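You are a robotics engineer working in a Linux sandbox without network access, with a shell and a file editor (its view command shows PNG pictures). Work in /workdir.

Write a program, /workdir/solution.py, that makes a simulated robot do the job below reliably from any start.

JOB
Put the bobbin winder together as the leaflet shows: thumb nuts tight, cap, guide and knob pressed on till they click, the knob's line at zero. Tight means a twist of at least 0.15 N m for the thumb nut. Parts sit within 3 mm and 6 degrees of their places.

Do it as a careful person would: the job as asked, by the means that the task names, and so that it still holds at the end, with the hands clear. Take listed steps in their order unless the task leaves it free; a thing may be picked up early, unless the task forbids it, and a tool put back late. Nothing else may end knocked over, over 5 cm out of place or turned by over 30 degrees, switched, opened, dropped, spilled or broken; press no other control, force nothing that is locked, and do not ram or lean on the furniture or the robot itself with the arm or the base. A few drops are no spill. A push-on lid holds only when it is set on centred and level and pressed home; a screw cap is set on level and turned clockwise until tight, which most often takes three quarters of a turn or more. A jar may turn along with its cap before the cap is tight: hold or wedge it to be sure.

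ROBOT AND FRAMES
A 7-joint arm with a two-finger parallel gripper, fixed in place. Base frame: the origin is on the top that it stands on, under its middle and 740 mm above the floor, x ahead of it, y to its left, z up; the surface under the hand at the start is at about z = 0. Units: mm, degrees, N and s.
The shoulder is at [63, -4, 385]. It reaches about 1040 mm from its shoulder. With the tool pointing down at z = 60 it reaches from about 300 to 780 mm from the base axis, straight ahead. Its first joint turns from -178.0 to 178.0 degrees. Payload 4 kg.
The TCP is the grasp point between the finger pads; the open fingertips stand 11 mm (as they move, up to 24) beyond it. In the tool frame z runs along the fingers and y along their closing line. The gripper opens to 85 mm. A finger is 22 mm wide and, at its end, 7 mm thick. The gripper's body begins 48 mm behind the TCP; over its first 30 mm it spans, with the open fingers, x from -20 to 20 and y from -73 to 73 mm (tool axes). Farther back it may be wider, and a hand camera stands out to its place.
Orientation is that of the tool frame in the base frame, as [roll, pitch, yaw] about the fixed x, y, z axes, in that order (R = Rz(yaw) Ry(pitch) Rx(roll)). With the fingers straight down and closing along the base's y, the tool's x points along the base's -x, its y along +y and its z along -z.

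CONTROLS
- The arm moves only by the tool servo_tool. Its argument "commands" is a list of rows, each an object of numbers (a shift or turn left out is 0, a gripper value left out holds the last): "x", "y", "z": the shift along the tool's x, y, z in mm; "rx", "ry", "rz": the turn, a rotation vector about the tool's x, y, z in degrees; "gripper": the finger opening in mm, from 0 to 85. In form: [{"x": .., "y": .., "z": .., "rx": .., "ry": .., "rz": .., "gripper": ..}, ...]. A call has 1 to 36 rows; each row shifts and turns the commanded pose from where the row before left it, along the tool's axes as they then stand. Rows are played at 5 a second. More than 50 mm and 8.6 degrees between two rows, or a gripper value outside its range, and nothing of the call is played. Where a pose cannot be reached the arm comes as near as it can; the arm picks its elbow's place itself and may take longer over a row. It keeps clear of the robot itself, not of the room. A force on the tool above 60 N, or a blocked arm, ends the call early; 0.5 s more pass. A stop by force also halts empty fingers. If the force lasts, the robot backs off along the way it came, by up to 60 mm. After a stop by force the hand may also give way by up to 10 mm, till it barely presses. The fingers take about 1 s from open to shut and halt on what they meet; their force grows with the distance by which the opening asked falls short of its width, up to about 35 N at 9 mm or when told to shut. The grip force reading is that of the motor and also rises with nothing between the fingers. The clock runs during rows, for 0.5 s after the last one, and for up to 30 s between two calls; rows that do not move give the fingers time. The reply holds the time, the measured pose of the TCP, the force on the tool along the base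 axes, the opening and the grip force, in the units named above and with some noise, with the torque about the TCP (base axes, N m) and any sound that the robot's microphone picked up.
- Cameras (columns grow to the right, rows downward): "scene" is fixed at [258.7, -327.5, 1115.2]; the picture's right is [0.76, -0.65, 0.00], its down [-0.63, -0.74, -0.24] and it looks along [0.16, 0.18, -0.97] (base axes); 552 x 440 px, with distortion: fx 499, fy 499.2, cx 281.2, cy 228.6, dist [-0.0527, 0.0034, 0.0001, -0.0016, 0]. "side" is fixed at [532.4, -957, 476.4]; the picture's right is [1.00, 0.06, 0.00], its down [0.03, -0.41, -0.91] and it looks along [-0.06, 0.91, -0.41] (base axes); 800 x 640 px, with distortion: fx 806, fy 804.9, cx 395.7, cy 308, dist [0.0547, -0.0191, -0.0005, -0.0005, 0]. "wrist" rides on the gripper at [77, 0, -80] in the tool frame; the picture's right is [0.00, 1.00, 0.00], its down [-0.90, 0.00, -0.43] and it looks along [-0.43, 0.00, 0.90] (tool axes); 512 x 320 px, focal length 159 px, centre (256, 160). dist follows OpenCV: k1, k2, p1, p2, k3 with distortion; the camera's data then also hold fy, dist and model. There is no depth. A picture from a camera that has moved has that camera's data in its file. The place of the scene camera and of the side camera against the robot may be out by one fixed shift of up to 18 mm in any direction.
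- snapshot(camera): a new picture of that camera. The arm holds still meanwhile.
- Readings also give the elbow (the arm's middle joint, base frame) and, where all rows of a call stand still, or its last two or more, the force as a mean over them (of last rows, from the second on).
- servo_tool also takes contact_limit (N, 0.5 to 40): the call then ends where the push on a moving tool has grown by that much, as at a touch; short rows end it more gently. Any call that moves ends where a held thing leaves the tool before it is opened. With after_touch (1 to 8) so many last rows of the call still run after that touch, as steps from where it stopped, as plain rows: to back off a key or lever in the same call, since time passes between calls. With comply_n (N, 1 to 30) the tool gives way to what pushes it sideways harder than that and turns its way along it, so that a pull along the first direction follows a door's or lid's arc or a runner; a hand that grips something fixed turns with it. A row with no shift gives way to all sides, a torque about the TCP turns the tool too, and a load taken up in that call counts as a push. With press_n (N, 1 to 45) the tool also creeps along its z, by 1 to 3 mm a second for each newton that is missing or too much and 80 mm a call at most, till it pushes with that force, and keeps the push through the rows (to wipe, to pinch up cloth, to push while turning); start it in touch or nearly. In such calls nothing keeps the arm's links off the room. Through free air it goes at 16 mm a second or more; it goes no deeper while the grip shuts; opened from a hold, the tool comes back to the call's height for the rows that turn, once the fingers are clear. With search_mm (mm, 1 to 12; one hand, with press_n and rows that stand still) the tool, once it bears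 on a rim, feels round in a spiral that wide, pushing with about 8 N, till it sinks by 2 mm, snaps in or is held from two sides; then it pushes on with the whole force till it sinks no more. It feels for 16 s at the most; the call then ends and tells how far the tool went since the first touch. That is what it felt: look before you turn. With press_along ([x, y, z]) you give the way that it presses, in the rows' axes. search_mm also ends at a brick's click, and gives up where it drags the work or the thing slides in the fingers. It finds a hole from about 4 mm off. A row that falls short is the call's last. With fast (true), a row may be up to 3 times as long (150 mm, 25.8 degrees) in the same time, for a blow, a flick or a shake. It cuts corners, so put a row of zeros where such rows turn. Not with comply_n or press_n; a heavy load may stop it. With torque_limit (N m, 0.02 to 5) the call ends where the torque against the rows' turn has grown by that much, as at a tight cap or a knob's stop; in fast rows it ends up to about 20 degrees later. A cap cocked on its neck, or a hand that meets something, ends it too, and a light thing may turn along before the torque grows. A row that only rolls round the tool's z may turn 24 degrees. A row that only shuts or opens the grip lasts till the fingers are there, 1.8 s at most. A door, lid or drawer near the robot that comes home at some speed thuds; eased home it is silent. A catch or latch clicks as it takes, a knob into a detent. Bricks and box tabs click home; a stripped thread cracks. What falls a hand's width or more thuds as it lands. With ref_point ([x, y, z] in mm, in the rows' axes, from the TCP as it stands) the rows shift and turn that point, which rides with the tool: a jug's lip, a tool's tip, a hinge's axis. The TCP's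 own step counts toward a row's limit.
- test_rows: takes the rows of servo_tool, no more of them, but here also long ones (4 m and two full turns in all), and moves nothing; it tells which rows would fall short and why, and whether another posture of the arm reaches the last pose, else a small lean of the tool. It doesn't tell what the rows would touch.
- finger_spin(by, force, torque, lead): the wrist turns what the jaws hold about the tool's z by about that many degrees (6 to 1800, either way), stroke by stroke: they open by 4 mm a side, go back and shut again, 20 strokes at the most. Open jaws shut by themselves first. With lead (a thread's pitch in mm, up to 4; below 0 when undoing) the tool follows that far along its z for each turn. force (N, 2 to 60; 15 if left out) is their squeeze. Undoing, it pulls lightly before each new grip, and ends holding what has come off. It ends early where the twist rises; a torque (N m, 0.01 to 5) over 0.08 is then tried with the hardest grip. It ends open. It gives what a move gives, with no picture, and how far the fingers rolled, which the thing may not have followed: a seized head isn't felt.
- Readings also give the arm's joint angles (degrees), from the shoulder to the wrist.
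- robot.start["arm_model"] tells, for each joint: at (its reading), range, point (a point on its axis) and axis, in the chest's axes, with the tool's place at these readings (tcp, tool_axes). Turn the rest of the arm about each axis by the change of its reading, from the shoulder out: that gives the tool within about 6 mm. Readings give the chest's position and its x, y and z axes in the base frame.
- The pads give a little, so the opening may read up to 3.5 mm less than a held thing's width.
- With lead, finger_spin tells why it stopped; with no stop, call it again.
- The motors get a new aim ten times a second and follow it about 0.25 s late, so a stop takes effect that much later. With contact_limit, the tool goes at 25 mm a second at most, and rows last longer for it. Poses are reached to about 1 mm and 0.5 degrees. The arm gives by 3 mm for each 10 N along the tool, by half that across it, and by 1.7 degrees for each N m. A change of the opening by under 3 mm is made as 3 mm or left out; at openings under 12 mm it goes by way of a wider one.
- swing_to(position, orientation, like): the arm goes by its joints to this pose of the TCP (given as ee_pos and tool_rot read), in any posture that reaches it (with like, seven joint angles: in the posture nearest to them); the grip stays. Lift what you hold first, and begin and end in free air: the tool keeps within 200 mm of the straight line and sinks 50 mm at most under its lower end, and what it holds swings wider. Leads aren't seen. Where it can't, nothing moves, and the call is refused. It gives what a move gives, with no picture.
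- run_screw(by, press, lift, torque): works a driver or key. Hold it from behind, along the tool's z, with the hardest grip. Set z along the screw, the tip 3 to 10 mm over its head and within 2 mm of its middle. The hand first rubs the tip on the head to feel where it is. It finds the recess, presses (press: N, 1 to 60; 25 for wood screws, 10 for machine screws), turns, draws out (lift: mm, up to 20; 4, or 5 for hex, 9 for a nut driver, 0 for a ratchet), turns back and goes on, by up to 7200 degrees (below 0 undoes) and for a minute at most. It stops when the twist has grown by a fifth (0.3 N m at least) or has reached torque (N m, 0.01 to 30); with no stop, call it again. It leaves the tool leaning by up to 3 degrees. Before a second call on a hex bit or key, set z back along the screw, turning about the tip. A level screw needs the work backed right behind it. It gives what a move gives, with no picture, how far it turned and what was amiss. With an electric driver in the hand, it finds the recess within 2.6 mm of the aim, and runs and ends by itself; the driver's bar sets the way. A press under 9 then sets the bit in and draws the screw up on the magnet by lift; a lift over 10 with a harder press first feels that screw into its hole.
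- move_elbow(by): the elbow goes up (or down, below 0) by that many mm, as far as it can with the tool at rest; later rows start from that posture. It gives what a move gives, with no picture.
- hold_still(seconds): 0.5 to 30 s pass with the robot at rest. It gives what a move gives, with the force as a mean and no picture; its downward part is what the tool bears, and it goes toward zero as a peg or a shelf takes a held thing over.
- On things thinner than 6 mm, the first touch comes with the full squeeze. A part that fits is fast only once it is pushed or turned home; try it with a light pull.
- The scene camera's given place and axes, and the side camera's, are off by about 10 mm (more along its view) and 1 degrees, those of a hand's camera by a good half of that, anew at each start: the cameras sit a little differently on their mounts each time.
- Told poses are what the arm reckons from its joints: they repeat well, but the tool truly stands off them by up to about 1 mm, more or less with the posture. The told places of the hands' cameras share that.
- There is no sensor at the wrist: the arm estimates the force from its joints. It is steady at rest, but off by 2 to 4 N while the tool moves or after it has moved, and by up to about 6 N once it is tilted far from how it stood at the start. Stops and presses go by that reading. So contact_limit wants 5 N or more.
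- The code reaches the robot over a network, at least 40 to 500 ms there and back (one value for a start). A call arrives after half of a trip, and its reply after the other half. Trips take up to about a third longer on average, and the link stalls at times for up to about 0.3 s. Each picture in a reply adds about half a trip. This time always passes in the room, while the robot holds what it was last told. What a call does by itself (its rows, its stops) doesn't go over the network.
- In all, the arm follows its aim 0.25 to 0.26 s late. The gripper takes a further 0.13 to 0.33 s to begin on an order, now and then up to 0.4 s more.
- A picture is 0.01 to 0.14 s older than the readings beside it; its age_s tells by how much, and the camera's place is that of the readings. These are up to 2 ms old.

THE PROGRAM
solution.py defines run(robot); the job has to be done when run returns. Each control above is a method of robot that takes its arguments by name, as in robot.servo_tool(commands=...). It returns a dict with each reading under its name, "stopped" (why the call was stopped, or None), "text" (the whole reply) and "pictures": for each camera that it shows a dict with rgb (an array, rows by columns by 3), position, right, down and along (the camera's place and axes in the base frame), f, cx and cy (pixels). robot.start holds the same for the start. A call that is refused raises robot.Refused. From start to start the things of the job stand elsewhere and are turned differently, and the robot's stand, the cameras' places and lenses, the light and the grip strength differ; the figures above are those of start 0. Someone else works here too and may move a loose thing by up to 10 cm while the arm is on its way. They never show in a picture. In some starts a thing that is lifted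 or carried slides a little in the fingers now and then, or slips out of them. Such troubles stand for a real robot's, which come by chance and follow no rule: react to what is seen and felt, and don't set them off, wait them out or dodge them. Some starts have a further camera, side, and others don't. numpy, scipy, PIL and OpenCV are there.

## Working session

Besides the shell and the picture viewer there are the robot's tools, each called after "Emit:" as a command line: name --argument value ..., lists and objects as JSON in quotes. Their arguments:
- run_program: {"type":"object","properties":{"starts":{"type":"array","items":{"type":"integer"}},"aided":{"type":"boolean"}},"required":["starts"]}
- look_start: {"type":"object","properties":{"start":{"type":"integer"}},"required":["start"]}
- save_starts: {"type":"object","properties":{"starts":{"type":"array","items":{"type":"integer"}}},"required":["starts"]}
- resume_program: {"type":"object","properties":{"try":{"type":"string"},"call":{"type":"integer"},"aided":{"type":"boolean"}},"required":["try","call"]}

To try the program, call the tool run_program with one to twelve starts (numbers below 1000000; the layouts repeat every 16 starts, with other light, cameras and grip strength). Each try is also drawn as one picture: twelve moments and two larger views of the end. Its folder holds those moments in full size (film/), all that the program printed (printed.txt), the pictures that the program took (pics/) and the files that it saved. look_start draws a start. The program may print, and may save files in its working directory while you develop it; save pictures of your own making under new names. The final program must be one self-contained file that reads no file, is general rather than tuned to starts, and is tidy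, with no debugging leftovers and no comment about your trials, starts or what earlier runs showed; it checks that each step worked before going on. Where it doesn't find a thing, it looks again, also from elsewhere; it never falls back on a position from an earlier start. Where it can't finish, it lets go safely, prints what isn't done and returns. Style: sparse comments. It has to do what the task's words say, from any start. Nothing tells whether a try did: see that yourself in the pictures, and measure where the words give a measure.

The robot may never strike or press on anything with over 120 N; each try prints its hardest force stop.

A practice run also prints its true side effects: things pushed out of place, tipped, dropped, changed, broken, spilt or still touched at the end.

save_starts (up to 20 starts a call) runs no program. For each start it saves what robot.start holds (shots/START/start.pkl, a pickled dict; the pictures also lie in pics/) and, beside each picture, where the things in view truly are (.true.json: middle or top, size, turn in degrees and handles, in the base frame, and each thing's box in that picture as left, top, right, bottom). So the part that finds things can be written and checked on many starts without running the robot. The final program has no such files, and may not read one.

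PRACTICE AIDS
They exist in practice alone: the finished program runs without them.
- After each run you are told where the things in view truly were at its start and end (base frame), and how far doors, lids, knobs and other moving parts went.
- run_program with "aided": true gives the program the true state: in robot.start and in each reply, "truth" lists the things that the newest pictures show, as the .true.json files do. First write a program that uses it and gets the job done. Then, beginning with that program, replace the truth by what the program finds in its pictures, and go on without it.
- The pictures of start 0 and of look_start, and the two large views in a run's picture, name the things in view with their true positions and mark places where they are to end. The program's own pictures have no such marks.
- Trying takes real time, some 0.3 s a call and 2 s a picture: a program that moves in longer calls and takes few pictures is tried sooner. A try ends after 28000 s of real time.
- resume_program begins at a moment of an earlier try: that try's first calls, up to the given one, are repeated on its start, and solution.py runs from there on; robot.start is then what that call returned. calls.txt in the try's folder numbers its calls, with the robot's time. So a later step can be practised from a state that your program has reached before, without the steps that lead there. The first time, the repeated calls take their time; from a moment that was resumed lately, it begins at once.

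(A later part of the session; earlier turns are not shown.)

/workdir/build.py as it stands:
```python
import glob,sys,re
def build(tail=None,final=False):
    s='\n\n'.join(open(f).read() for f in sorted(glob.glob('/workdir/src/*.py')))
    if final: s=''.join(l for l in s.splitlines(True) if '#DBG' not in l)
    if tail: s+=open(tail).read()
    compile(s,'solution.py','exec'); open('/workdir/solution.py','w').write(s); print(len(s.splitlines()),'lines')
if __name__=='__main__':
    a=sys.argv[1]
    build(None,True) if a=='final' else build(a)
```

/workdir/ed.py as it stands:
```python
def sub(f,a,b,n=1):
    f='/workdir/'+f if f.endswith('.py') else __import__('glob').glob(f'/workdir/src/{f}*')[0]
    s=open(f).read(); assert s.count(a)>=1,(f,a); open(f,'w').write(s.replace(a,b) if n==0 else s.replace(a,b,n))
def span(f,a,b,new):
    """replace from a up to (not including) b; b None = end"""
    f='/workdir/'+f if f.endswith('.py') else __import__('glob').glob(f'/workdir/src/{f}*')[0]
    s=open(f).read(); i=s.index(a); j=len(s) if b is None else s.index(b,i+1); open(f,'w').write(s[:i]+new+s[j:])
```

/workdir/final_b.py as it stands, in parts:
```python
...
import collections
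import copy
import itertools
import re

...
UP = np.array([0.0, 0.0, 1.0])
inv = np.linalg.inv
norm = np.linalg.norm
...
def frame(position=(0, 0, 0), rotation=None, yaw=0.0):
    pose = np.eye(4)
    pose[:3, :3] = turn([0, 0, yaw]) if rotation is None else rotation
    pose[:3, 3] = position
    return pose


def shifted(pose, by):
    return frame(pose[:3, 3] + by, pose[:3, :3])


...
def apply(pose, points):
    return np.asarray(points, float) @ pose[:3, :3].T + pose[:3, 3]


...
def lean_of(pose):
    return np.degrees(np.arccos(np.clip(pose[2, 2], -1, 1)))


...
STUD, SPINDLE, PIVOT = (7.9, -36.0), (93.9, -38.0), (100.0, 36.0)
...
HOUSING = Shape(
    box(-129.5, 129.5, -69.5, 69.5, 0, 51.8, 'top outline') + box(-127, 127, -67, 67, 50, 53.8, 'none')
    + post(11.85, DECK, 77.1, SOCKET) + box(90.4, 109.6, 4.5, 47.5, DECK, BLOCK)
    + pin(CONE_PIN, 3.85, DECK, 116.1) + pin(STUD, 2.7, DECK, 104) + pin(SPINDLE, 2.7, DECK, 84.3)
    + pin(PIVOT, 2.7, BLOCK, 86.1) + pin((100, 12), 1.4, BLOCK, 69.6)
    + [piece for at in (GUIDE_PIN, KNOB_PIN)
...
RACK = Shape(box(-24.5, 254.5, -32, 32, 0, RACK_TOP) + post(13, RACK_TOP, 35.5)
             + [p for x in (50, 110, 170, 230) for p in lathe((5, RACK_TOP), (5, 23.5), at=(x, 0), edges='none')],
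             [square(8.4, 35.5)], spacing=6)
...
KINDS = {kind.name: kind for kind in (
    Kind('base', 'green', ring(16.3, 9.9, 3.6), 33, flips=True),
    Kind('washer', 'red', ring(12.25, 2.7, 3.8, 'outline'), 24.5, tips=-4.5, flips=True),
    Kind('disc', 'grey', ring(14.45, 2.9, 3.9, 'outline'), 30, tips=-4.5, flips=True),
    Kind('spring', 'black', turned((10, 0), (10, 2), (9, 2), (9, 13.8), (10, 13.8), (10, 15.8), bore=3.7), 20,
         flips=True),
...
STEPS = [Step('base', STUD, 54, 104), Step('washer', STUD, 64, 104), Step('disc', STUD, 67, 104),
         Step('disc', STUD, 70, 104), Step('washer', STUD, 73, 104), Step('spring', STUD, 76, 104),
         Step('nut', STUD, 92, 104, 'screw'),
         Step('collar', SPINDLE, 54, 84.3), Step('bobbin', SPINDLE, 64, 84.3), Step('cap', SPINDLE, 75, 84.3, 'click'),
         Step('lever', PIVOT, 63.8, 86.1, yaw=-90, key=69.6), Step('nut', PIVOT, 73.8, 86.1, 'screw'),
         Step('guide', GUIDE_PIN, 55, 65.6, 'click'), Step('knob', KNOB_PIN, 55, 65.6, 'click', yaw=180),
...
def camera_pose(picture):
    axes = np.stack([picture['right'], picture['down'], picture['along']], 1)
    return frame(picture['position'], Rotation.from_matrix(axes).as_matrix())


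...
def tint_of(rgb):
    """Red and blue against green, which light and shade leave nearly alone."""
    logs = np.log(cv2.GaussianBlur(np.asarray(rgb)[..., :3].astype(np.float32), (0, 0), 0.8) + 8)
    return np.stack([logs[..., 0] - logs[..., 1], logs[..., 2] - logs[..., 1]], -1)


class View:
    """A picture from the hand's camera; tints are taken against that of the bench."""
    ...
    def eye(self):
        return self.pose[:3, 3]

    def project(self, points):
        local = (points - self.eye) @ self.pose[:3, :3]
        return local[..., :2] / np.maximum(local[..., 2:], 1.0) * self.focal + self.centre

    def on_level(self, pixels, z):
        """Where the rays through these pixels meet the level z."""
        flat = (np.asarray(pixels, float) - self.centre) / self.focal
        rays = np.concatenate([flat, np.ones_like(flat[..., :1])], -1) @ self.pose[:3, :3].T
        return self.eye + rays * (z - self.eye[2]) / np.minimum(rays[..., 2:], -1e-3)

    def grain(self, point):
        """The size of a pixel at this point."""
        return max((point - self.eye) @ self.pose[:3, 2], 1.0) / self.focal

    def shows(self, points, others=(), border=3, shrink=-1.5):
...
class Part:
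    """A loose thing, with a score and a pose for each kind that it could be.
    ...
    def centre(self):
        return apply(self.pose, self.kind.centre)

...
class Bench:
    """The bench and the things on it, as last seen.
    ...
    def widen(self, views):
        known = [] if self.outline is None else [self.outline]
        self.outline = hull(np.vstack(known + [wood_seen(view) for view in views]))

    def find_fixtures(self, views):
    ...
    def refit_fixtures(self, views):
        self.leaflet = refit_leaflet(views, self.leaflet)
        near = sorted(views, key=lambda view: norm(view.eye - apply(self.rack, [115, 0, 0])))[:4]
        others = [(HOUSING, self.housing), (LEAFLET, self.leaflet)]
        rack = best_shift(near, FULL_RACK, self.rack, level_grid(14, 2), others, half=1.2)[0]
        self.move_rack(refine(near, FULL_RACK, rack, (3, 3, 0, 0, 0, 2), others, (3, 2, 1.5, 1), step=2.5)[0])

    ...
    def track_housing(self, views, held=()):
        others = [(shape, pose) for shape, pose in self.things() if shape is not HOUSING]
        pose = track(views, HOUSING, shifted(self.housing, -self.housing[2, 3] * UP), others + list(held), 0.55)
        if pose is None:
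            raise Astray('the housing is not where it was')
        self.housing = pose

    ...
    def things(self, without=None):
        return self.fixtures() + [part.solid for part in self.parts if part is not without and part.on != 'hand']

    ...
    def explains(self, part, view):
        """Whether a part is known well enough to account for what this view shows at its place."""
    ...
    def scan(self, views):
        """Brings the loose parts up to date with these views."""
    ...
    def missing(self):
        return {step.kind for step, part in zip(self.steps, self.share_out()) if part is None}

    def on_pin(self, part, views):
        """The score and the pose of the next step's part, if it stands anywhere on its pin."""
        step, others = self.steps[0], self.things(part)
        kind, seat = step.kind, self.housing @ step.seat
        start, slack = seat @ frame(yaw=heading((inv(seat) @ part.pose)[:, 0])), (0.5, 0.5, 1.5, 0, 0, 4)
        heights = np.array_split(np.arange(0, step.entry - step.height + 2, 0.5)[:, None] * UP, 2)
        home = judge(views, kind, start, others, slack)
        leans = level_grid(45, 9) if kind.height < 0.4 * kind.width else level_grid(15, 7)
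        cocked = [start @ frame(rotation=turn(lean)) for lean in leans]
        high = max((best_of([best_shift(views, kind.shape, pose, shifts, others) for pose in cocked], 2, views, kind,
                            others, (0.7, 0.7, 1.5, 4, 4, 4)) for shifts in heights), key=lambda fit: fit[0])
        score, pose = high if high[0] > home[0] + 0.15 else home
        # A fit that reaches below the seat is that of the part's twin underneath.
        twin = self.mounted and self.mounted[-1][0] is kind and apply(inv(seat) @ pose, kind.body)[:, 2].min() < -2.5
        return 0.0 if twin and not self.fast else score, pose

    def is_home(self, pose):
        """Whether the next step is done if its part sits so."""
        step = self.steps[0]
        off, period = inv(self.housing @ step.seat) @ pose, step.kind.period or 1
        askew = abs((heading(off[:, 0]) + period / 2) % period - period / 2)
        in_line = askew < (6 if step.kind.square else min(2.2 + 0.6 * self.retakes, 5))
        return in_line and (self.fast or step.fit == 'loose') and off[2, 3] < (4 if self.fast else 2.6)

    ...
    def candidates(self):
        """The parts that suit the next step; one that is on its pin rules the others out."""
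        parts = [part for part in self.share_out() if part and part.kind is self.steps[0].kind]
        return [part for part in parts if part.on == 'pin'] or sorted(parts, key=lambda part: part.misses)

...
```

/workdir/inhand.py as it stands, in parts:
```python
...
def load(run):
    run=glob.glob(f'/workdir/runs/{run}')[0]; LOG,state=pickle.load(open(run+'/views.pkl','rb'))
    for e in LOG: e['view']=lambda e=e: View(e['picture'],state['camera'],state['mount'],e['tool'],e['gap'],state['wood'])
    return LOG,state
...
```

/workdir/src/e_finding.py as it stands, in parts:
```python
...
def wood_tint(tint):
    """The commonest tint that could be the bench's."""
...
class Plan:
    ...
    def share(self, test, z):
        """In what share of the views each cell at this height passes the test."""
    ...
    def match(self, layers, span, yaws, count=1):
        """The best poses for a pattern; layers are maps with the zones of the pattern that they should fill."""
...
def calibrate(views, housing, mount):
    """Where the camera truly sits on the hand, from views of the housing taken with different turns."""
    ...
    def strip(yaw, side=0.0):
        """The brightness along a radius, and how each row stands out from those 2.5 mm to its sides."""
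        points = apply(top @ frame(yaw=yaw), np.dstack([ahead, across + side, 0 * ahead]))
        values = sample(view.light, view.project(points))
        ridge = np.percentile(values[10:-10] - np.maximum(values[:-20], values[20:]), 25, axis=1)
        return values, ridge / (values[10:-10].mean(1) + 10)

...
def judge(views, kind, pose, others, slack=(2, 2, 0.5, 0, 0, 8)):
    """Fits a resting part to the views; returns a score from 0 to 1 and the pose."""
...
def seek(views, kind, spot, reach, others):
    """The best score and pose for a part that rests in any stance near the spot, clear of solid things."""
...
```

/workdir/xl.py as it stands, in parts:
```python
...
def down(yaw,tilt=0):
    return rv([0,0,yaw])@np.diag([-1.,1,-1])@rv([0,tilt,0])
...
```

View /workdir/v/show.png

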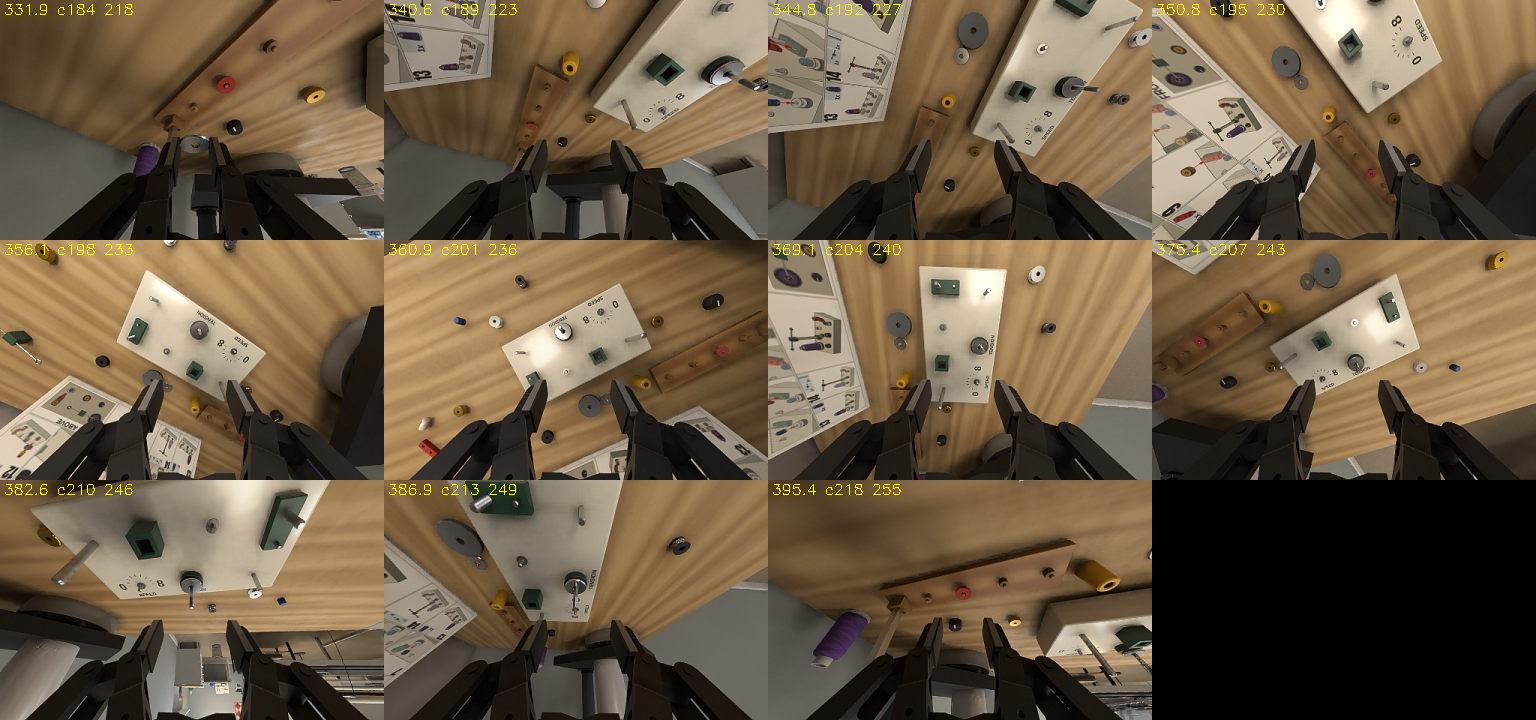

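```bash
cd /workdir && cat > rb.py <<'E'
"""rebuild(run): survey state of a final-build run from its pictures"""
import sys,glob,json,re,pickle,os
exec(''.join(l for f in sorted(glob.glob('/workdir/src/*.py')) for l in open(f).readlines()+['\n']))
np.set_printoptions(precision=2,suppress=True,linewidth=200)
CAM=frame([77,0,-80],Rotation.from_matrix(np.array([[0,1,0],[-.9,0,-.43],[-.43,0,.9]]).T).as_matrix())
def pics(run):
    out=[]
    for f in sorted(glob.glob(run+'/pics/*_wrist.json'),key=lambda f:int(f.split('/')[-1].split('_')[0])):
        p=json.load(open(f)); p['rgb']=cv2.imread(f[:-4]+'png')[...,::-1]; out.append(p)
    return out
def rebuild(name):
    run='/workdir/runs/'+name; P=pics(run); wood=wood_tint(tint_of(P[0]['rgb']))
    L=[l.split() for l in open(run+'/calls.txt')]; T=[0]+[float(l[1]) for l in L if l[3]=='snapshot']
    end=[float(l[1]) for l in L if l[3]=='servo_tool'][1]
    mk=lambda p,m,g=85: View(p,CAM,m,camera_pose(p)@inv(CAM),g,wood)
    f=f'/workdir/v/rb_{name}.pkl'; b=Bench()
    if not os.path.exists(f):
        V=[mk(p,np.eye(4)) for p,t in zip(P,T) if t<end]
        n=next(i for i,v in enumerate(V) if i and v.tool[2,3]<330); high,close,low=V[:n],V[n:n+7],V[n+7:]
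        b.widen(high); b.find_fixtures(high); mount,b.housing=calibrate(close,b.housing,np.eye(4))
        for v in V: v.pose=v.told@mount
        b.outline=None; b.widen(high+close); b.refit_fixtures(high+close); b.refit_fixtures(low+close); b.scan(low+close)
        pickle.dump((mount,b.outline,b.housing,b.leaflet,b.rack,[({k.name:v for k,v in p.options.items()},p.on) for p in b.parts]),open(f,'wb'))
    mount,b.outline,b.housing,b.leaflet,b.rack,parts=pickle.load(open(f,'rb'))
    b.parts=[Part({KINDS[k]:v for k,v in o.items()},on) for o,on in parts]; b.surveyed=True
    return b,(lambda t,g=60: mk(P[int(np.argmin(abs(np.array(T)-t)))],mount,g)),mount,wood
def do_steps(b,n):
    for _ in range(n):
        b.parts.remove(b.candidates()[0]); s=b.steps.pop(0); b.mounted.append((s.kind,s.seat))
E
cat > t72.py <<'E'
exec(open('/workdir/rb.py').read())
b,at,mount,wood=rebuild('062_start274'); do_steps(b,3); b.parts.remove(b.candidates()[0])
print([(p.kind.name,p.centre.round().tolist(),round(p.score,2)) for p in b.parts if p.centre[0]>400])
_id=identify
def identify(view,views,kinds,colour,pixel,area,others):
    o=_id(view,views,kinds,colour,pixel,area,others); p=view.on_level(pixel,3)
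    if norm(p[:2]-[505,0])<50: print('  blob',colour,p.round(),round(area),{k.name:(round(s,2),apply(q,k.centre).round().tolist()) for k,(s,q) in o.items()})
    return o
for ts in ([340.6],[344.8,350.8],[356.1,360.9,369.1,375.4]):
    print(ts); vs=[at(t) for t in ts]; b.scan(vs); print(' missing',[k.name for k in b.missing()],[(p.kind.name,p.centre.round().tolist(),round(p.score,2)) for p in b.parts if norm(p.centre[:2]-[505,0])<50])
b.track_housing(vs)
s=b.steps[0]; part=Part({s.kind:(0,b.housing@s.seat)},'pin'); vs=[at(382.6),at(386.9)]
sc,p=b.on_pin(part,vs); print('on_pin',sc,(inv(b.housing@s.seat)@p)[:3,3],lean_of(p))
E
OMP_NUM_THREADS=1 timeout 500 python t72.py
```

```text
   new lever 0.85 [ 772. -367.    5.] 0.0
   new bar 0.68 [ 799. -189.   13.] 0.0
   new nut 0.78 [ 650. -320.    9.] 0.0
   new guide 0.72 [ 718. -393.    7.] 90.0
   new base 0.84 [ 243. -172.    5.] 0.0
   new cap 0.87 [ 447. -384.    6.] 0.0
   new spring 0.81 [ 316. -277.    8.] 0.0
   new bobbin 0.81 [ 420. -305.    5.] 0.0
   new nut 0.83 [294.  42.   9.] 0.0
   new knob 0.34 [209. 137.   8.] 0.0
   new holder 0.73 [434.  53.  20.] 0.0
   new collar 0.89 [ 639. -100.    5.] 0.0
   new pad 0.77 [519. -15.   4.] 0.0
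   new cone 0.81 [108. 333.  45.] 0.0
   new knob 0.62 [ 74. 313.   8.] 0.0
[('lever', [772.0, -367.0, 5.0], np.float64(0.85)), ('bar', [799.0, -189.0, 13.0], np.float64(0.68)), ('nut', [650.0, -320.0, 9.0], np.float64(0.78)), ('guide', [718.0, -393.0, 7.0], np.float64(0.72)), ('cap', [447.0, -384.0, 6.0], np.float64(0.87)), ('bobbin', [420.0, -305.0, 5.0], np.float64(0.81)), ('holder', [434.0, 53.0, 20.0], np.float64(0.73)), ('collar', [639.0, -100.0, 5.0], np.float64(0.89)), ('pad', [519.0, -15.0, 4.0], np.float64(0.77))]
[340.6]
 missing ['disc'] [('pad', [519.0, -15.0, 4.0], np.float64(0.77))]
[344.8, 350.8]
  blob plain [493.   7.   3.] 130 {'spring': (np.float64(0.12), [495.0, 4.0, 8.0]), 'collar': (np.float64(0.13), [493.0, 0.0, 14.0]), 'bobbin': (np.float64(0.55), [500.0, 2.0, 6.0]), 'knob': (np.float64(0.17), [497.0, 2.0, 14.0]), 'pad': (np.float64(0.13), [486.0, 5.0, 27.0])}
  blob plain [494.  10.   3.] 90 {'spring': (np.float64(0.13), [497.0, 4.0, 8.0]), 'bobbin': (np.float64(0.54), [500.0, 3.0, 5.0]), 'guide': (np.float64(0.1), [496.0, 6.0, 7.0])}
 missing ['disc'] [('pad', [519.0, -15.0, 4.0], np.float64(0.77))]
[356.1, 360.9, 369.1, 375.4]
   gone knob [ 74. 313.   8.]
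 missing ['disc'] [('pad', [519.0, -15.0, 4.0], np.float64(0.77))]
   track 20 0 0.83 [-0.1  0.1 -0.2] -0.02Traceback (most recent call last):
  File "/workdir/t72.py", line 13, in <module>
    sc,p=b.on_pin(part,vs); print('on_pin',sc,(inv(b.housing@s.seat)@p)[:3,3],lean_of(p))
         ~~~~~~~~^^^^^^^^^
  File "<string>", line 1536, in on_pin
NameError: name 'truth_of' is not defined. Did you mean: 'turn_of'?
```

```bash
cd /workdir && sed -i "s|^exec(''.join(l for f in sorted(glob.glob('/workdir/src/\*.py')) for l in open(f).readlines()+\['\\\\n'\]))|&\ndef truth_of(*a): return ''|" rb.py && sed -n 1,6p rb.py | cut -c1-150 && cat >> t72.py <<'E'
ims=[]
for t in (344.8,350.8,369.1,375.4,386.9):
    v=at(t); u=v.project(np.array([505,-3,3.])); ims.append(cv2.resize(cv2.getRectSubPix(v.rgb[...,::-1].astype(np.uint8),(80,80),tuple(map(float,u))),None,fx=3.5,fy=3.5,interpolation=cv2.INTER_CUBIC))
r2=[]
for t in (311.7,382.6,386.9,369.1,417.0):
    v=at(t); u=v.project(apply(b.housing,[*STUD,68])); r2.append(cv2.resize(cv2.getRectSubPix(v.rgb[...,::-1].astype(np.uint8),(56,56),tuple(map(float,u))),None,fx=5,fy=5,interpolation=cv2.INTER_CUBIC))
cv2.imwrite('/workdir/v/a.png',np.vstack([np.hstack(ims),np.hstack(r2)]))
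E
grep -n "truth_of" src/*.py | cut -c1-260; OMP_NUM_THREADS=1 timeout 500 python t72.py | tail -4
```

```text
"""rebuild(run): survey state of a final-build run from its pictures"""
import sys,glob,json,re,pickle,os
exec(''.join(l for f in sorted(glob.glob('/workdir/src/*.py')) for l in open(f).readlines()+['\n']))
def truth_of(*a): return ''
np.set_printoptions(precision=2,suppress=True,linewidth=200)
CAM=frame([77,0,-80],Rotation.from_matrix(np.array([[0,1,0],[-.9,0,-.43],[-.43,0,.9]]).T).as_matrix())
src/g_bench.py:226:        print('   settled', round(score, 2), pose is not None and (apply(pose, kind.centre).round(), lean_of(pose).round()), pose is not None and truth_of(JOB[0], kind, pose), len(views))  #DBG
src/g_bench.py:249:        print('   on pin', round(home[0], 2), (inv(seat) @ home[1])[:3, 3].round(1), '|', round(high[0], 2), (inv(seat) @ high[1])[:3, 3].round(1), lean_of(high[1]).round(), self.fast, truth_of(JOB[0], kind, home[1]))  #DBG
src/j_job.py:53:        print('   measure', round(quality, 2), off(pose), '|', round(better, 2), off(slid), 'SLID' * bool(quality < 0.5 and better > 0.6 and better > quality + 0.2), truth_of(JOB[0], kind, before))  #DBG
src/j_job.py:156:        print('   near', round(near, 2), (pose[:3, 3] - planned[:3, 3]).round(1), pose[2, 3].round(1), truth_of(self, kind, pose))  #DBG
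[356.1, 360.9, 369.1, 375.4]
   gone knob [ 74. 313.   8.]
 missing ['disc'] [('pad', [519.0, -15.0, 4.0], np.float64(0.77))]
   track 20 0 0.83 [-0.1  0.1 -0.2] -0.02Traceback (most recent call last):
  File "/workdir/t72.py", line 13, in <module>
    sc,p=b.on_pin(part,vs); print('on_pin',sc,(inv(b.housing@s.seat)@p)[:3,3],lean_of(p))
         ~~~~~~~~^^^^^^^^^
  File "<string>", line 1536, in on_pin
NameError: name 'JOB' is not defined. Did you mean: 'Job'?
```

View /workdir/v/a.png

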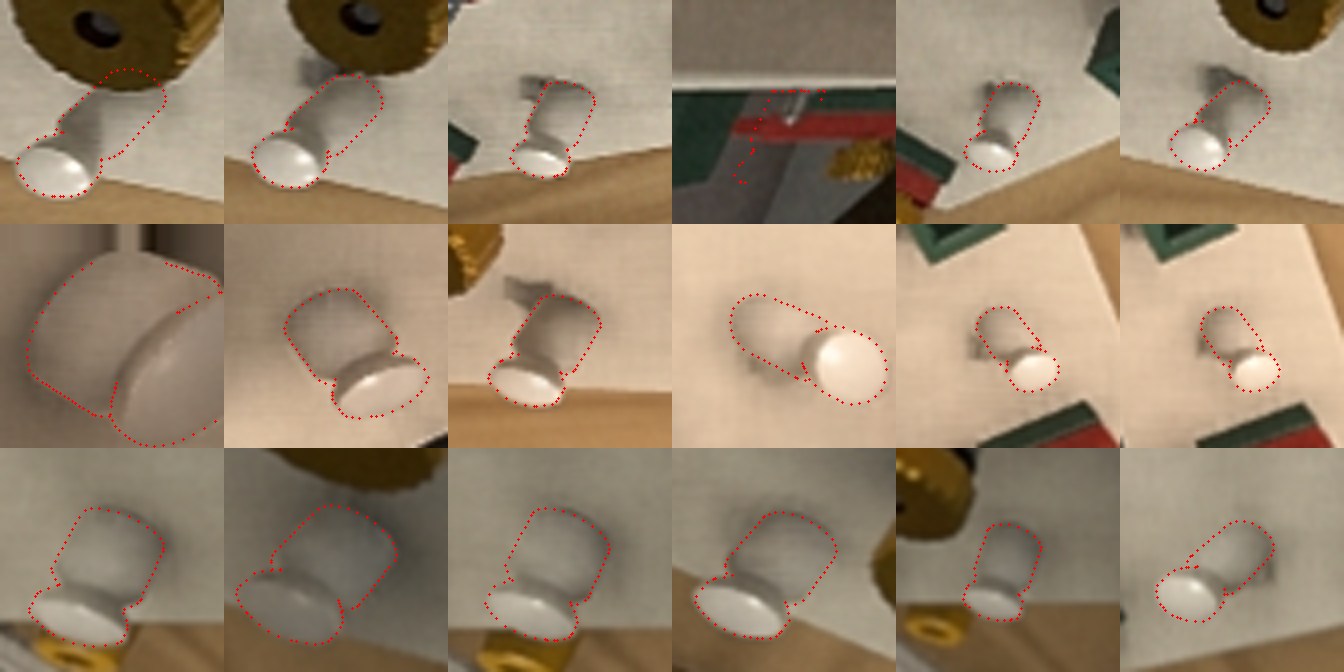

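```bash
cd /workdir && sed -i "s|^def truth_of(\*a): return ''|&\nJOB=[None]|" rb.py && OMP_NUM_THREADS=1 timeout 500 python t72.py | tail -3 && cp v/a.png v/b274.png
```

```text
   track 20 0 0.83 [-0.1  0.1 -0.2] -0.02
   on pin 0.65 [ 0.1  0.1 -2.1] | 0.72 [ 0.1  0.7 -1.9] 12.0 False 
on_pin 0.6518848034384154 [ 0.12  0.07 -2.13] 8.537736462515939e-07
```

View /workdir/v/b274.png

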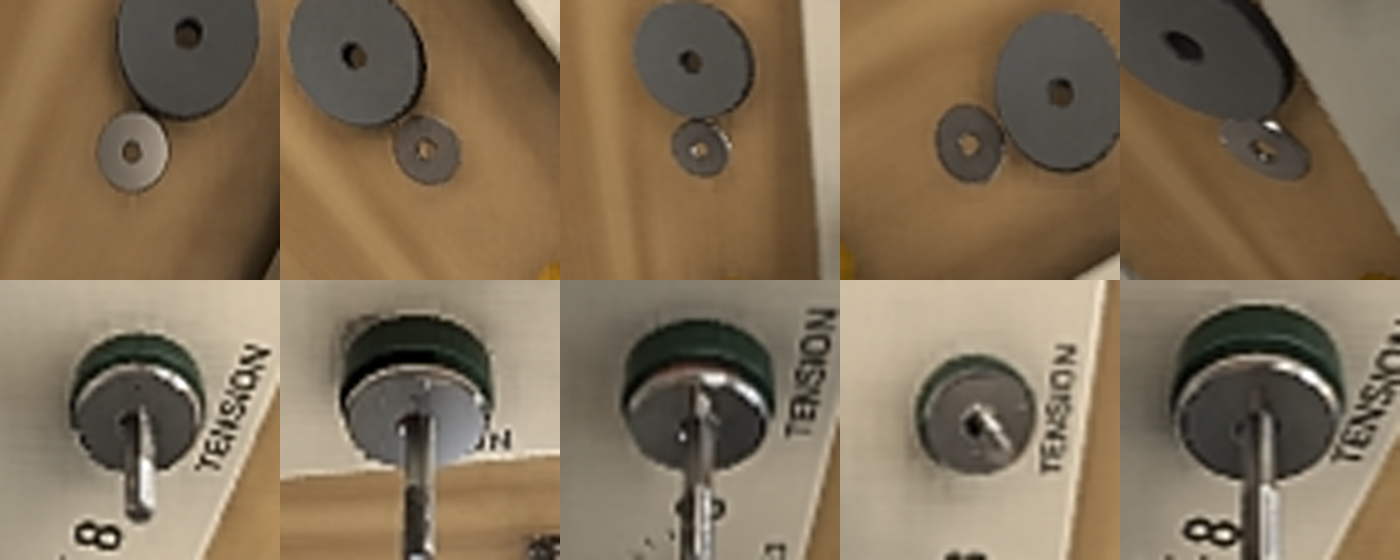

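```bash
cd /workdir && cat > t73.py <<'E'
exec(open('/workdir/rb.py').read())
b,at,mount,wood=rebuild('062_start274'); pad=next(p for p in b.parts if p.kind.name=='pad')
L=[l.split() for l in open('/workdir/runs/062_start274/calls.txt')]
for t in [float(l[1]) for l in L if l[3]=='snapshot' and 200<float(l[1])<380]:
    v=at(t)
    if v.shows(apply(pad.pose,pad.kind.core),b.things(pad),6,0).all() and v.grain(pad.centre)<2.6:
        s,p=seek([v],pad.kind,pad.centre*[1,1,0],35,b.things(pad)); print(t,round(v.grain(pad.centre),1),'old',round(judge([v],pad.kind,pad.pose,b.things(pad))[0],2),'new',round(s,2),p[:3,3].round())
E
OMP_NUM_THREADS=1 timeout 500 python t73.py; grep -n -B1 -A1 "on pin" runs/056_start241/log.txt | sed -n 9,16p | cut -c1-170; grep -v "^   " runs/056_start241/log.txt | head -8 | cut -c1-120
```

```text
213.8 1.1 old 0.75 new 0.74 [519. -15.   0.]
216.9 1.0 old 0.76 new 0.76 [519. -15.   0.]
230.9 1.2 old 0.79 new 0.79 [520. -15.   0.]
237.1 1.0 old 0.73 new 0.73 [519. -15.  -0.]
250.0 1.0 old 0.78 new 0.78 [520. -15.  -0.]
254.3 1.2 old 0.79 new 0.79 [519. -15.   0.]
257.5 1.1 old 0.74 new 0.73 [519. -15.   0.]
266.2 0.9 old 0.75 new 0.75 [519. -16.   0.]
271.0 1.3 old 0.8 new 0.8 [519. -14.   0.]
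277.4 1.1 old 0.68 new 0.68 [519. -14.  -0.]
290.3 1.1 old 0.71 new 0.71 [519. -15.  -0.]
295.1 1.2 old 0.81 new 0.8 [519. -15.  -0.]
298.2 1.1 old 0.74 new 0.74 [519. -15.   0.]
306.9 0.9 old 0.73 new 0.73 [519. -16.   0.]
311.7 1.3 old 0.82 new 0.83 [520. -15.  -0.]
344.8 1.4 old 0.06 new 0.72 [531. -31.  -0.]
350.8 1.5 old 0.08 new 0.77 [531. -31.  -0.]
360.9 1.8 old 0.09 new 0.72 [531. -31.  -0.]
369.1 1.7 old 0.08 new 0.74 [531. -31.  -0.]
375.4 1.5 old 0.06 new 0.69 [531. -31.   0.]
58-   track 20 0 0.85 [ 0.1 -0.   0. ] 0.04
59:   on pin 0.83 [-0.2 -0.2 -1. ] | 0.83 [-0.3 -0.3 -0.7] 0.0 True 
60-   tick [-0.2 -0.2 -1. ] 0.2
--
74-   track 20 0 0.84 [-0.2  0.1  0.3] 0.05
75:   on pin 0.94 [-0.  -0.2 -1.3] | 0.94 [-0.1 -0.3 -1. ] 1.0 True 
76-   tick [-0.  -0.2 -1.3] 0.1
--
base t 171.4 nothing [326. -24.   5.] lean 0.0 tilt -20.0 cost 0.5 
washer t 222.8 rack [387. 130.  25.] lean 0.0 tilt -10.0 cost 0.2 
disc t 264.5 rack [342. 170.  25.] lean 0.0 tilt -10.0 cost 0.3 
disc t 304.9 rack [253. 251.  25.] lean 0.0 tilt -20.0 cost 0.4 
washer t 349.1 rack [296. 211.  25.] lean 0.0 tilt -10.0 cost 0.4 
spring t 393.5 nothing [334. 348.   8.] lean 0.0 tilt 10.0 cost 0.1 
nut t 444.8 nothing [ 700. -209.    9.] lean 0.0 tilt 0.0 cost 0.0 
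nut t 507.3 pin [550.  -8. 107.] lean 3.0 tilt 0.0 cost 0.0 
```

```bash
cd /workdir && python - <<'E'
import glob,re,numpy as np
Z={True:[],False:[]}
for f in sorted(glob.glob('runs/0[45]*/log.txt')):
    ticks=0
    for l in open(f):
        if l.startswith('   tick'): ticks+=1
        m=re.match(r'   on pin ([\d.]+) \[(.*?)\] \| ([\d.]+) \[(.*?)\] ([\d.]+) (True|False)',l)
        if m and ticks==3 and not open(f).readline().startswith('resume'):
            z=float(m[2].split()[2]); Z[m[6]=='True'].append(z)
            if m[6]=='False': print(f.split('/')[1],l.strip()[:90])
z=np.array(Z[True]); print(len(z),z.mean().round(2),z.std().round(2),np.sort(z)[:8],np.sort(z)[-4:])
E
grep -n "def on_pin" -A22 src/g_bench.py | cut -c1-140 | tail -9; grep -n "def scan" -A20 src/g_bench.py | cut -c1-150; grep -n "def search(" -A14 src/h_scout.py | cut -c1-150; grep -n "def search_housing" -A11 src/h_scout.py | cut -c1-150; cat ed.py
```

```text
054_start237 on pin 0.68 [-0.4  0.4 -0.7] | 0.86 [-0.6  0.2 -1.3] 7.0 False
054_start237 on pin 0.78 [-0.1  0.6 -0.9] | 0.8 [-0.1  0.6 -0.9] 1.0 False
2 -1.2 0.2 [-1.4 -1. ] [-1.4 -1. ]
252-        twin = self.mounted and self.mounted[-1][0] is kind and apply(inv(seat) @ pose, kind.body)[:, 2].min() < -2.5
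253-        return 0.0 if twin and not self.fast else score, pose
254-
255-    def is_home(self, pose):
256-        """Whether the next step is done if its part sits so."""
257-        step = self.steps[0]
258-        off, period = inv(self.housing @ step.seat) @ pose, step.kind.period or 1
259-        askew = abs((heading(off[:, 0]) + period / 2) % period - period / 2)
260-        print('   tick', off[:3, 3].round(1), round(askew, 1))  #DBG
156:    def scan(self, views):
157-        """Brings the loose parts up to date with these views."""
158-        for part in [part for part in self.parts if part.on == 'nothing']:
159-            core = apply(part.pose, part.kind.core)
160-            seen = [view for view in views if view.shows(core, self.things(part), 6, 0).all()]
161-            view = min(seen, key=lambda view: norm(view.eye - part.centre), default=None)
162-            if view and view.grain(part.centre) < 2.5 and view.share(view.wood, core) > 0.6:
163-                print('   gone', part.kind.name, part.centre.round())  #DBG
164-                self.parts.remove(part)
165-        wanted = [step.kind for step in self.steps]
166-        placed = [part.kind for part in self.parts if part.on != 'nothing']
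167-        kinds = [kind for kind in KINDS.values() if wanted.count(kind) > placed.count(kind)]
168-        for view in views:
169-            known = self.fixtures() + [part.solid for part in self.parts if self.explains(part, view)]
170-            for colour, pixel, area in blobs(view, known, self.outline):
171-                options = identify(view, views, kinds, colour, pixel, area, known)
172-                if options:
173-                    self.admit(Part(options))
174-
175-    def admit(self, part):
176-        """Adds a part, or pools it with those already known at its place."""
125:    def search(self, near=None, repeat=0):
126-        """Looks for the parts that are missing, first where one was lost; each repeat begins elsewhere."""
127-        bench = self.bench
128-        looks = list(np.roll([self.search_bench, self.search_housing, self.search_rack], -repeat))
129-        if near is not None:
130-            tops = (self.search_housing, HOUSING, bench.housing), (self.search_rack, RACK, bench.rack)
131-            first = [look for look, shape, pose in tops if inside(hull(apply(pose, shape.corners)[:, :2]), near) > -80]
132-            looks.sort(key=lambda look: look not in first)
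133-            looks.insert(0, lambda: bench.scan(self.views_of(near, 265, 105, 2)))
134-        for look in looks:
135-            if bench.missing():
136-                look()
137-
138-    def search_bench(self):
139-        for view in itertools.chain(self.sweep(110, 0, 4), self.sweep(180, 0, 4)):
165:    def search_housing(self):
166-        bench, step, views = self.bench, self.bench.steps[0], self.look_over_housing()
167-        bench.scan(views)
168-        if step.kind in bench.missing():
169-            part = Part({step.kind: (0, bench.housing @ step.seat)}, 'pin')
170-            part.options[step.kind] = bench.on_pin(part, self.close_views(part, 2))
171-            bench.parts += [part] * bool(part.score > 0.45)
172-        spots = [(x, y, DECK) for x in np.linspace(-108, 108, 7) for y in (-52, -17, 17, 52)] + [(100, 22, BLOCK)]
173-        self.comb(views, apply(bench.housing, spots))
174-
175-    def search_rack(self):
176-        bench = self.bench
def sub(f,a,b,n=1):
    f='/workdir/'+f if f.endswith('.py') else __import__('glob').glob(f'/workdir/src/{f}*')[0]
    s=open(f).read(); assert s.count(a)>=1,(f,a); open(f,'w').write(s.replace(a,b) if n==0 else s.replace(a,b,n))
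def span(f,a,b,new):
    """replace from a up to (not including) b; b None = end"""
    f='/workdir/'+f if f.endswith('.py') else __import__('glob').glob(f'/workdir/src/{f}*')[0]
    s=open(f).read(); i=s.index(a); j=len(s) if b is None else s.index(b,i+1); open(f,'w').write(s[:i]+new+s[j:])
```

```bash
cd /workdir && cat > t74.py <<'E'
"""on_pin for the second disc, from real pictures with one disc and with two on the stud"""
exec(open('/workdir/rb.py').read())
import builtins; P0=builtins.print; print=lambda *a,**k: None
res={0:[],1:[]}
for run in sorted(glob.glob('/workdir/runs/05[236]_*/views.pkl'))[int(sys.argv[1])::2]:
    LOG,s=pickle.load(open(run,'rb'))
    for two,step in ((0,3),(1,4)):
        E=[e for e in LOG if e['step']==step-1][-1:]+[e for e in LOG if e['step']==step and e['hold'] is not None][1:3]
        vs=[View(e['picture'],s['camera'],s['mount'],e['tool'],e['gap'],s['wood']) for e in E]
        b=Bench(); b.housing=s['housing']; b.steps=STEPS[3:]; b.mounted=[(t.kind,t.seat) for t in STEPS[:3]]
        try: b.track_housing(vs[:1])
        except Trouble: continue
        seat=b.housing@STEPS[3].seat; part=Part({STEPS[3].kind:(0,seat)},'pin')
        v=vs[:1]; others=b.things()
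        q,p=judge(v,part.kind,seat,others,(0.5,0.5,1.5,0,0,4))
        up=judge(v,part.kind,seat,others,(0.5,0.5,0.2,0,0,0))[0]; dn=judge(v,part.kind,seat@frame(-3*UP),others[:-1],(0.5,0.5,0.2,0,0,0))[0]
        res[two].append(((inv(seat)@p)[2,3],up-dn))
for k in res:
    r=np.array(res[k]); P0('two' if k else 'one',len(r),'z',np.sort(r[:,0]).round(1),'\n   up-down',np.sort(r[:,1]).round(2))
E
export OMP_NUM_THREADS=1; (timeout 500 python t74.py 0 > v/o0.txt 2>&1 & timeout 500 python t74.py 1 > v/o1.txt 2>&1; wait); cat v/o0.txt v/o1.txt
```

```text
one 18 z [-3.6 -3.5 -3.5 -3.5 -3.4 -3.1 -2.8 -2.8 -2.8 -2.6 -2.4 -2.4 -2.4 -2.2 -1.7 -1.6 -1.5 -0.2] 
   up-down [-0.64 -0.6  -0.55 -0.52 -0.52 -0.49 -0.47 -0.46 -0.46 -0.41 -0.4  -0.39 -0.36 -0.32 -0.28 -0.26 -0.25 -0.2 ]
two 18 z [-2.  -1.8 -1.7 -1.7 -1.7 -1.7 -1.4 -1.3 -1.3 -1.3 -1.3 -1.1 -0.9 -0.9 -0.3 -0.2  0.1  0.8] 
   up-down [-0.26 -0.23 -0.12 -0.09 -0.05 -0.03 -0.01  0.01  0.01  0.02  0.06  0.09  0.11  0.16  0.18  0.21  0.21  0.3 ]
one 18 z [-3.7 -3.7 -3.6 -3.6 -3.6 -3.5 -3.5 -3.4 -3.3 -3.3 -3.3 -3.1 -2.9 -2.9 -2.7 -2.3 -2.3 -2.1] 
   up-down [-0.67 -0.66 -0.65 -0.64 -0.63 -0.61 -0.59 -0.58 -0.58 -0.58 -0.57 -0.57 -0.5  -0.48 -0.47 -0.46 -0.44 -0.38]
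two 18 z [-2.4 -2.3 -1.9 -1.9 -1.9 -1.9 -1.7 -1.7 -1.6 -1.5 -1.3 -1.3 -1.3 -1.2 -1.1 -1.  -1.  -0.6] 
   up-down [-0.43 -0.2  -0.2  -0.14 -0.11 -0.09 -0.05 -0.02 -0.02  0.02  0.06  0.1   0.15  0.15  0.17  0.2   0.23  0.23]
```

```bash
cd /workdir && python - <<'E'
exec(open('/workdir/ed.py').read())
sub('a',"import copy\n","import copy\nimport functools\n")
span('g',"    def scan(self, views):","        wanted = [step.kind for step in self.steps]\n        placed",'''    def follow(self, part, view):
        """Moves a part to where the view shows it, if it has been pushed a little."""
        kind, others = part.kind, self.things(part)
        if judge([view], kind, part.pose, others)[0] < 0.25:
            spot = np.r_[part.centre[:2], apply(part.pose, kind.shape.corners)[:, 2].min()]
            score, pose = seek([view], kind, spot, kind.width, others)
            print('   follow', kind.name, round(score, 2), part.centre.round(), pose is not None and apply(pose, kind.centre).round())  #DBG
            if score > 0.55:
                part.options, part.stirred = {kind: (score, pose)}, True

    def scan(self, views):
        """Brings the loose parts up to date with these views."""
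        searching = self.surveyed and self.missing()
        for part in [part for part in self.parts if part.on == 'nothing']:
            core = apply(part.pose, part.kind.core)
            seen = [view for view in views if view.shows(core, self.things(part), 6, 0).all()]
            view = min(seen, key=lambda view: norm(view.eye - part.centre), default=None)
            if view is None or view.grain(part.centre) >= 2.5:
                continue
            if view.share(view.wood, core) > 0.6:
                print('   gone', part.kind.name, part.centre.round())  #DBG
                self.parts.remove(part)
            elif searching and self.explains(part, view):
                self.follow(part, view)
''')
span('g',"        # A fit that reaches below the seat","    def is_home(self, pose):",'''        if self.has_twin() and not self.fast:
            # A fit that reaches below the seat, or that is better one place down, is that of the twin.
            upper, lower = (judge(views, kind, shifted(seat, -drop * UP), others, (0.5, 0.5, 0.2, 0, 0, 0))[0]
                            for drop, others in ((0, others), (kind.height, [])))
            print('   twin', round(upper, 2), round(lower, 2))  #DBG
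            if apply(inv(seat) @ pose, kind.body)[:, 2].min() < -2.5 or lower > max(upper, score - 0.2) + 0.25:
                return 0.0, pose
        return score, pose

    def has_twin(self):
        """Whether the next step's part goes right on to another of its kind."""
        return bool(self.mounted) and self.mounted[-1][0] is self.steps[0].kind

''')
span('h',"        looks = list(np.roll(","            first = [look",'''        # A part is hard to tell from its twin on the pin, so it is sought there only if it fell close by.
        close = near is not None and norm(apply(inv(bench.housing @ bench.steps[0].seat), near)[:2]) < 30
        search_housing = functools.partial(self.search_housing, pin_too=close or not bench.has_twin())
        looks = list(np.roll([self.search_bench, search_housing, self.search_rack], -repeat))
        if near is not None:
            tops = (search_housing, HOUSING, bench.housing), (self.search_rack, RACK, bench.rack)
''')
sub('h',"def search_housing(self):","def search_housing(self, pin_too):")
sub('h',"        if step.kind in bench.missing():\n            part = Part({step.kind: (0,","        if pin_too and step.kind in bench.missing():\n            part = Part({step.kind: (0,")
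E
OMP_NUM_THREADS=1 timeout 500 python t72.py | tail -16 | cut -c1-220; grep -n "search_housing" src/*.py | cut -c1-140
```

```text
[('lever', [772.0, -367.0, 5.0], np.float64(0.85)), ('bar', [799.0, -189.0, 13.0], np.float64(0.68)), ('nut', [650.0, -320.0, 9.0], np.float64(0.78)), ('guide', [718.0, -393.0, 7.0], np.float64(0.72)), ('cap', [447.0, -3
[340.6]
 missing ['disc'] [('pad', [519.0, -15.0, 4.0], np.float64(0.77))]
[344.8, 350.8]
   follow pad 0.72 [519. -15.   4.] [531. -31.   4.]
  blob plain [500.  -0.   3.] 569 {'disc': (np.float64(0.78), [502.0, 2.0, 1.0]), 'spring': (np.float64(0.12), [497.0, -2.0, 8.0]), 'collar': (np.float64(0.46), [501.0, 2.0, 5.0]), 'bobbin': (np.float64(0.51), [501.0, 1.
   new disc 0.78 [502.   2.   1.] 0.0
 missing [] [('pad', [531.0, -31.0, 4.0], np.float64(0.72)), ('disc', [502.0, 2.0, 1.0], np.float64(0.78))]
[356.1, 360.9, 369.1, 375.4]
   gone knob [ 74. 313.   8.]
 missing [] [('pad', [531.0, -31.0, 4.0], np.float64(0.72)), ('disc', [502.0, 2.0, 1.0], np.float64(0.78))]
   track 20 0 0.83 [-0.1  0.1 -0.2] -0.02
   on pin 0.65 [ 0.1  0.1 -2.1] | 0.72 [ 0.1  0.7 -1.9] 12.0 False 
   twin 0.41 0.73
on_pin 0.0 [ 0.12  0.07 -2.13] 8.537736462515939e-07
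src/h_scout.py:130:        search_housing = functools.partial(self.search_housing, pin_too=close or not bench.has_twin())
src/h_scout.py:131:        looks = list(np.roll([self.search_bench, search_housing, self.search_rack], -repeat))
src/h_scout.py:133:            tops = (search_housing, HOUSING, bench.housing), (self.search_rack, RACK, bench.rack)
src/h_scout.py:168:    def search_housing(self, pin_too):
```

```bash
cd /workdir && python - <<'E'
exec(open('/workdir/ed.py').read())
span('g',"        if self.has_twin() and not self.fast:","    def has_twin(self):",'''        mistaken = self.has_twin() and not self.fast and self.is_twin(pose, views, others)
        return 0.0 if mistaken else score, pose

''')
sub('g',"    def is_home(self, pose):",'''    def is_twin(self, pose, views, others):
        """Whether a fit on the pin is that of the twin: it reaches below the seat, or is better one place down."""
        kind, seat = self.steps[0].kind, self.housing @ self.steps[0].seat
        foot, slack = apply(inv(seat) @ pose, kind.body)[:, 2].min(), (0.5, 0.5, 0.2, 0, 0, 0)
        rest = [other for other in others if other[0] is not kind.shape]
        upper = judge(views, kind, seat, others, slack)[0]
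        lower = judge(views, kind, shifted(seat, -kind.height * UP), rest, slack)[0]
        print('   twin', round(foot, 1), round(upper, 2), round(lower, 2))  #DBG
        return foot < -2.5 or foot < kind.height and lower > upper + 0.25

    def is_home(self, pose):''')
s=open('/workdir/t74.py').read()
i=s.index("        v=vs[:1]"); 
s=s[:i]+'''        res[two].append([b.on_pin(part,v)[0] for v in (vs[:1],vs)])
for k in res:
    r=np.array(res[k]); P0('two' if k else 'one',len(r),'accepted (one view, all views)',(r>0.45).sum(0))
'''
open('/workdir/t75.py','w').write(s)
E
export OMP_NUM_THREADS=1; python t72.py | tail -2;  (timeout 500 python t75.py 0 > v/o0.txt 2>&1 & timeout 500 python t75.py 1 > v/o1.txt 2>&1; wait); cat v/o0.txt v/o1.txt; cat dv.sh; awk '$4=="finger_spin"{printf "%s ",$2}' runs/062_start271/calls.txt; echo;  awk '$4=="snapshot"{b=int($2/200); n[b]++} END{for(i=0;i<14;i++) printf "%d:%d ",i*200,n[i]}' runs/062_start271/calls.txt
```

```text
   twin -2.1 0.41 0.76
on_pin 0.0 [ 0.12  0.07 -2.13] 8.537736462515939e-07
one 18 accepted (one view, all views) [1 1]
two 18 accepted (one view, all views) [16 16]
one 18 accepted (one view, all views) [0 0]
two 18 accepted (one view, all views) [17 18]
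#!/bin/bash
# dv.sh 'python settings' : dev build with overrides
cd /workdir; python build.py tail_dev.py; echo "$1" >> solution.py
1204.0 1205.5 1302.9 1332.8 1441.1 1442.8 1523.3 1631.0 1632.4 1749.4 1750.8 1811.4 2159.5 2223.6 2265.0 
0:23 200:27 400:25 600:20 800:22 1000:18 1200:12 1400:12 1600:12 1800:26 2000:13 2200:14 2400:28 2600:19 
```

```bash
cd /workdir && python build.py final && awk 'length>120' solution.py | wc -l && cat > t76.py <<'E'
"""on_pin for each step, from real pictures in which its part is not yet there"""
exec(open('/workdir/rb.py').read())
import builtins; P0=builtins.print; print=lambda *a,**k: None
res={n:[] for n in range(1,19)}
for run in sorted(glob.glob('/workdir/runs/05[236]_*/views.pkl'))[::2]:
    LOG,s=pickle.load(open(run,'rb'))
    for n in res:
        b=Bench(); b.housing=s['housing']; b.steps=STEPS[n:]; b.mounted=[(t.kind,t.seat) for t in STEPS[:n]]
        seat=b.housing@STEPS[n].seat; kind=STEPS[n].kind; c=apply(seat,kind.centre)
        E=[e for e in LOG if e['step']==n-1][-1:]
        E+=[e for e in LOG if e['step']<n-1 and all(not np.allclose(t.seat[:2,3],STEPS[n].seat[:2,3]) for t in STEPS[e['step']:n]) and e['time']>150 and norm(e['tool'][:3,3]-c)<220][-12:]
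        vs=[View(e['picture'],s['camera'],s['mount'],e['tool'],e['gap'],s['wood']) for e in E]
        vs=sorted((v for v in vs if v.shows(apply(seat,kind.core),shrink=0).all() and v.grain(c)<1.4),key=lambda v:v.grain(c))[:2]
        if vs: res[n].append(b.on_pin(Part({kind:(0,seat)},'pin'),vs)[0])
for n,r in res.items(): P0(n,STEPS[n].kind.name,len(r),np.sort(r)[-4:].round(2))
E
(OMP_NUM_THREADS=1 timeout 1500 python t76.py > v/o0.txt 2>&1 &)
```

```text
2483 lines
0
```

Emit:
run_program --starts '[274]' --aided false

```text
start 274: the program ran to its end; ended at 1783 s after 865 calls; force stops 0; side effects: none; picture: runs/063_start274/film.png
truly, at the start (base frame, mm): winder housing middle [413.0, -109.0, 58.0], turned -42.0 degrees; tension base middle [243.0, -172.0, 5.0], turned 176.0 degrees; felt washer middle [312.0, 186.0, 26.0], turned -42.0 degrees; tension disc middle [267.0, 226.0, 26.0], turned -42.0 degrees; tension disc middle [357.0, 146.0, 26.0], turned -42.0 degrees; felt washer middle [401.0, 106.0, 26.0], turned -42.0 degrees; tension spring middle [315.0, -277.0, 8.0], turned 100.0 degrees; stop lever middle [774.0, -360.0, 5.0], turned 69.0 degrees; drive collar middle [639.0, -101.0, 5.0], turned -43.0 degrees; empty bobbin middle [419.0, -305.0, 6.0], turned 6.0 degrees; felt pad middle [519.0, -15.0, 5.0], turned 137.0 degrees; cone holder middle [434.0, 52.0, 21.0], turned 119.0 degrees; quilting thread cone middle [107.0, 333.0, 50.0], turned -90.0 degrees; square mast middle [230.0, 259.0, 89.0], turned -42.0 degrees; eyelet bar middle [798.0, -189.0, 14.0], turned 114.0 degrees; thumb nut middle [294.0, 41.0, 7.0], turned -74.0 degrees
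truly, at the end (base frame, mm): winder housing middle [413.0, -109.0, 58.0], turned -42.0 degrees; tension base middle [395.0, -141.0, 59.0], turned -164.0 degrees; felt washer middle [395.0, -140.0, 74.0], turned -103.0 degrees; tension disc middle [395.0, -141.0, 71.0], turned -73.0 degrees; tension disc middle [395.0, -141.0, 68.0], turned -103.0 degrees; felt washer middle [395.0, -141.0, 65.0], turned -88.0 degrees; tension spring middle [395.0, -140.0, 84.0], turned 117.0 degrees; stop lever middle [498.0, -165.0, 69.0], turned -132.0 degrees; drive collar middle [457.0, -200.0, 59.0], turned 54.0 degrees; empty bobbin middle [457.0, -200.0, 70.0], turned -20.0 degrees; felt pad middle [366.0, -24.0, 59.0], turned 136.0 degrees; cone holder middle [367.0, -23.0, 84.0], turned 109.0 degrees; quilting thread cone middle [367.0, -24.0, 113.0], turned -88.0 degrees; square mast middle [415.0, -67.0, 129.0], turned -132.0 degrees; eyelet bar middle [415.0, -67.0, 198.0], turned -42.0 degrees; thumb nut middle [395.0, -141.0, 99.0], turned 157.0 degrees
The bobbin winder is assembled.
```

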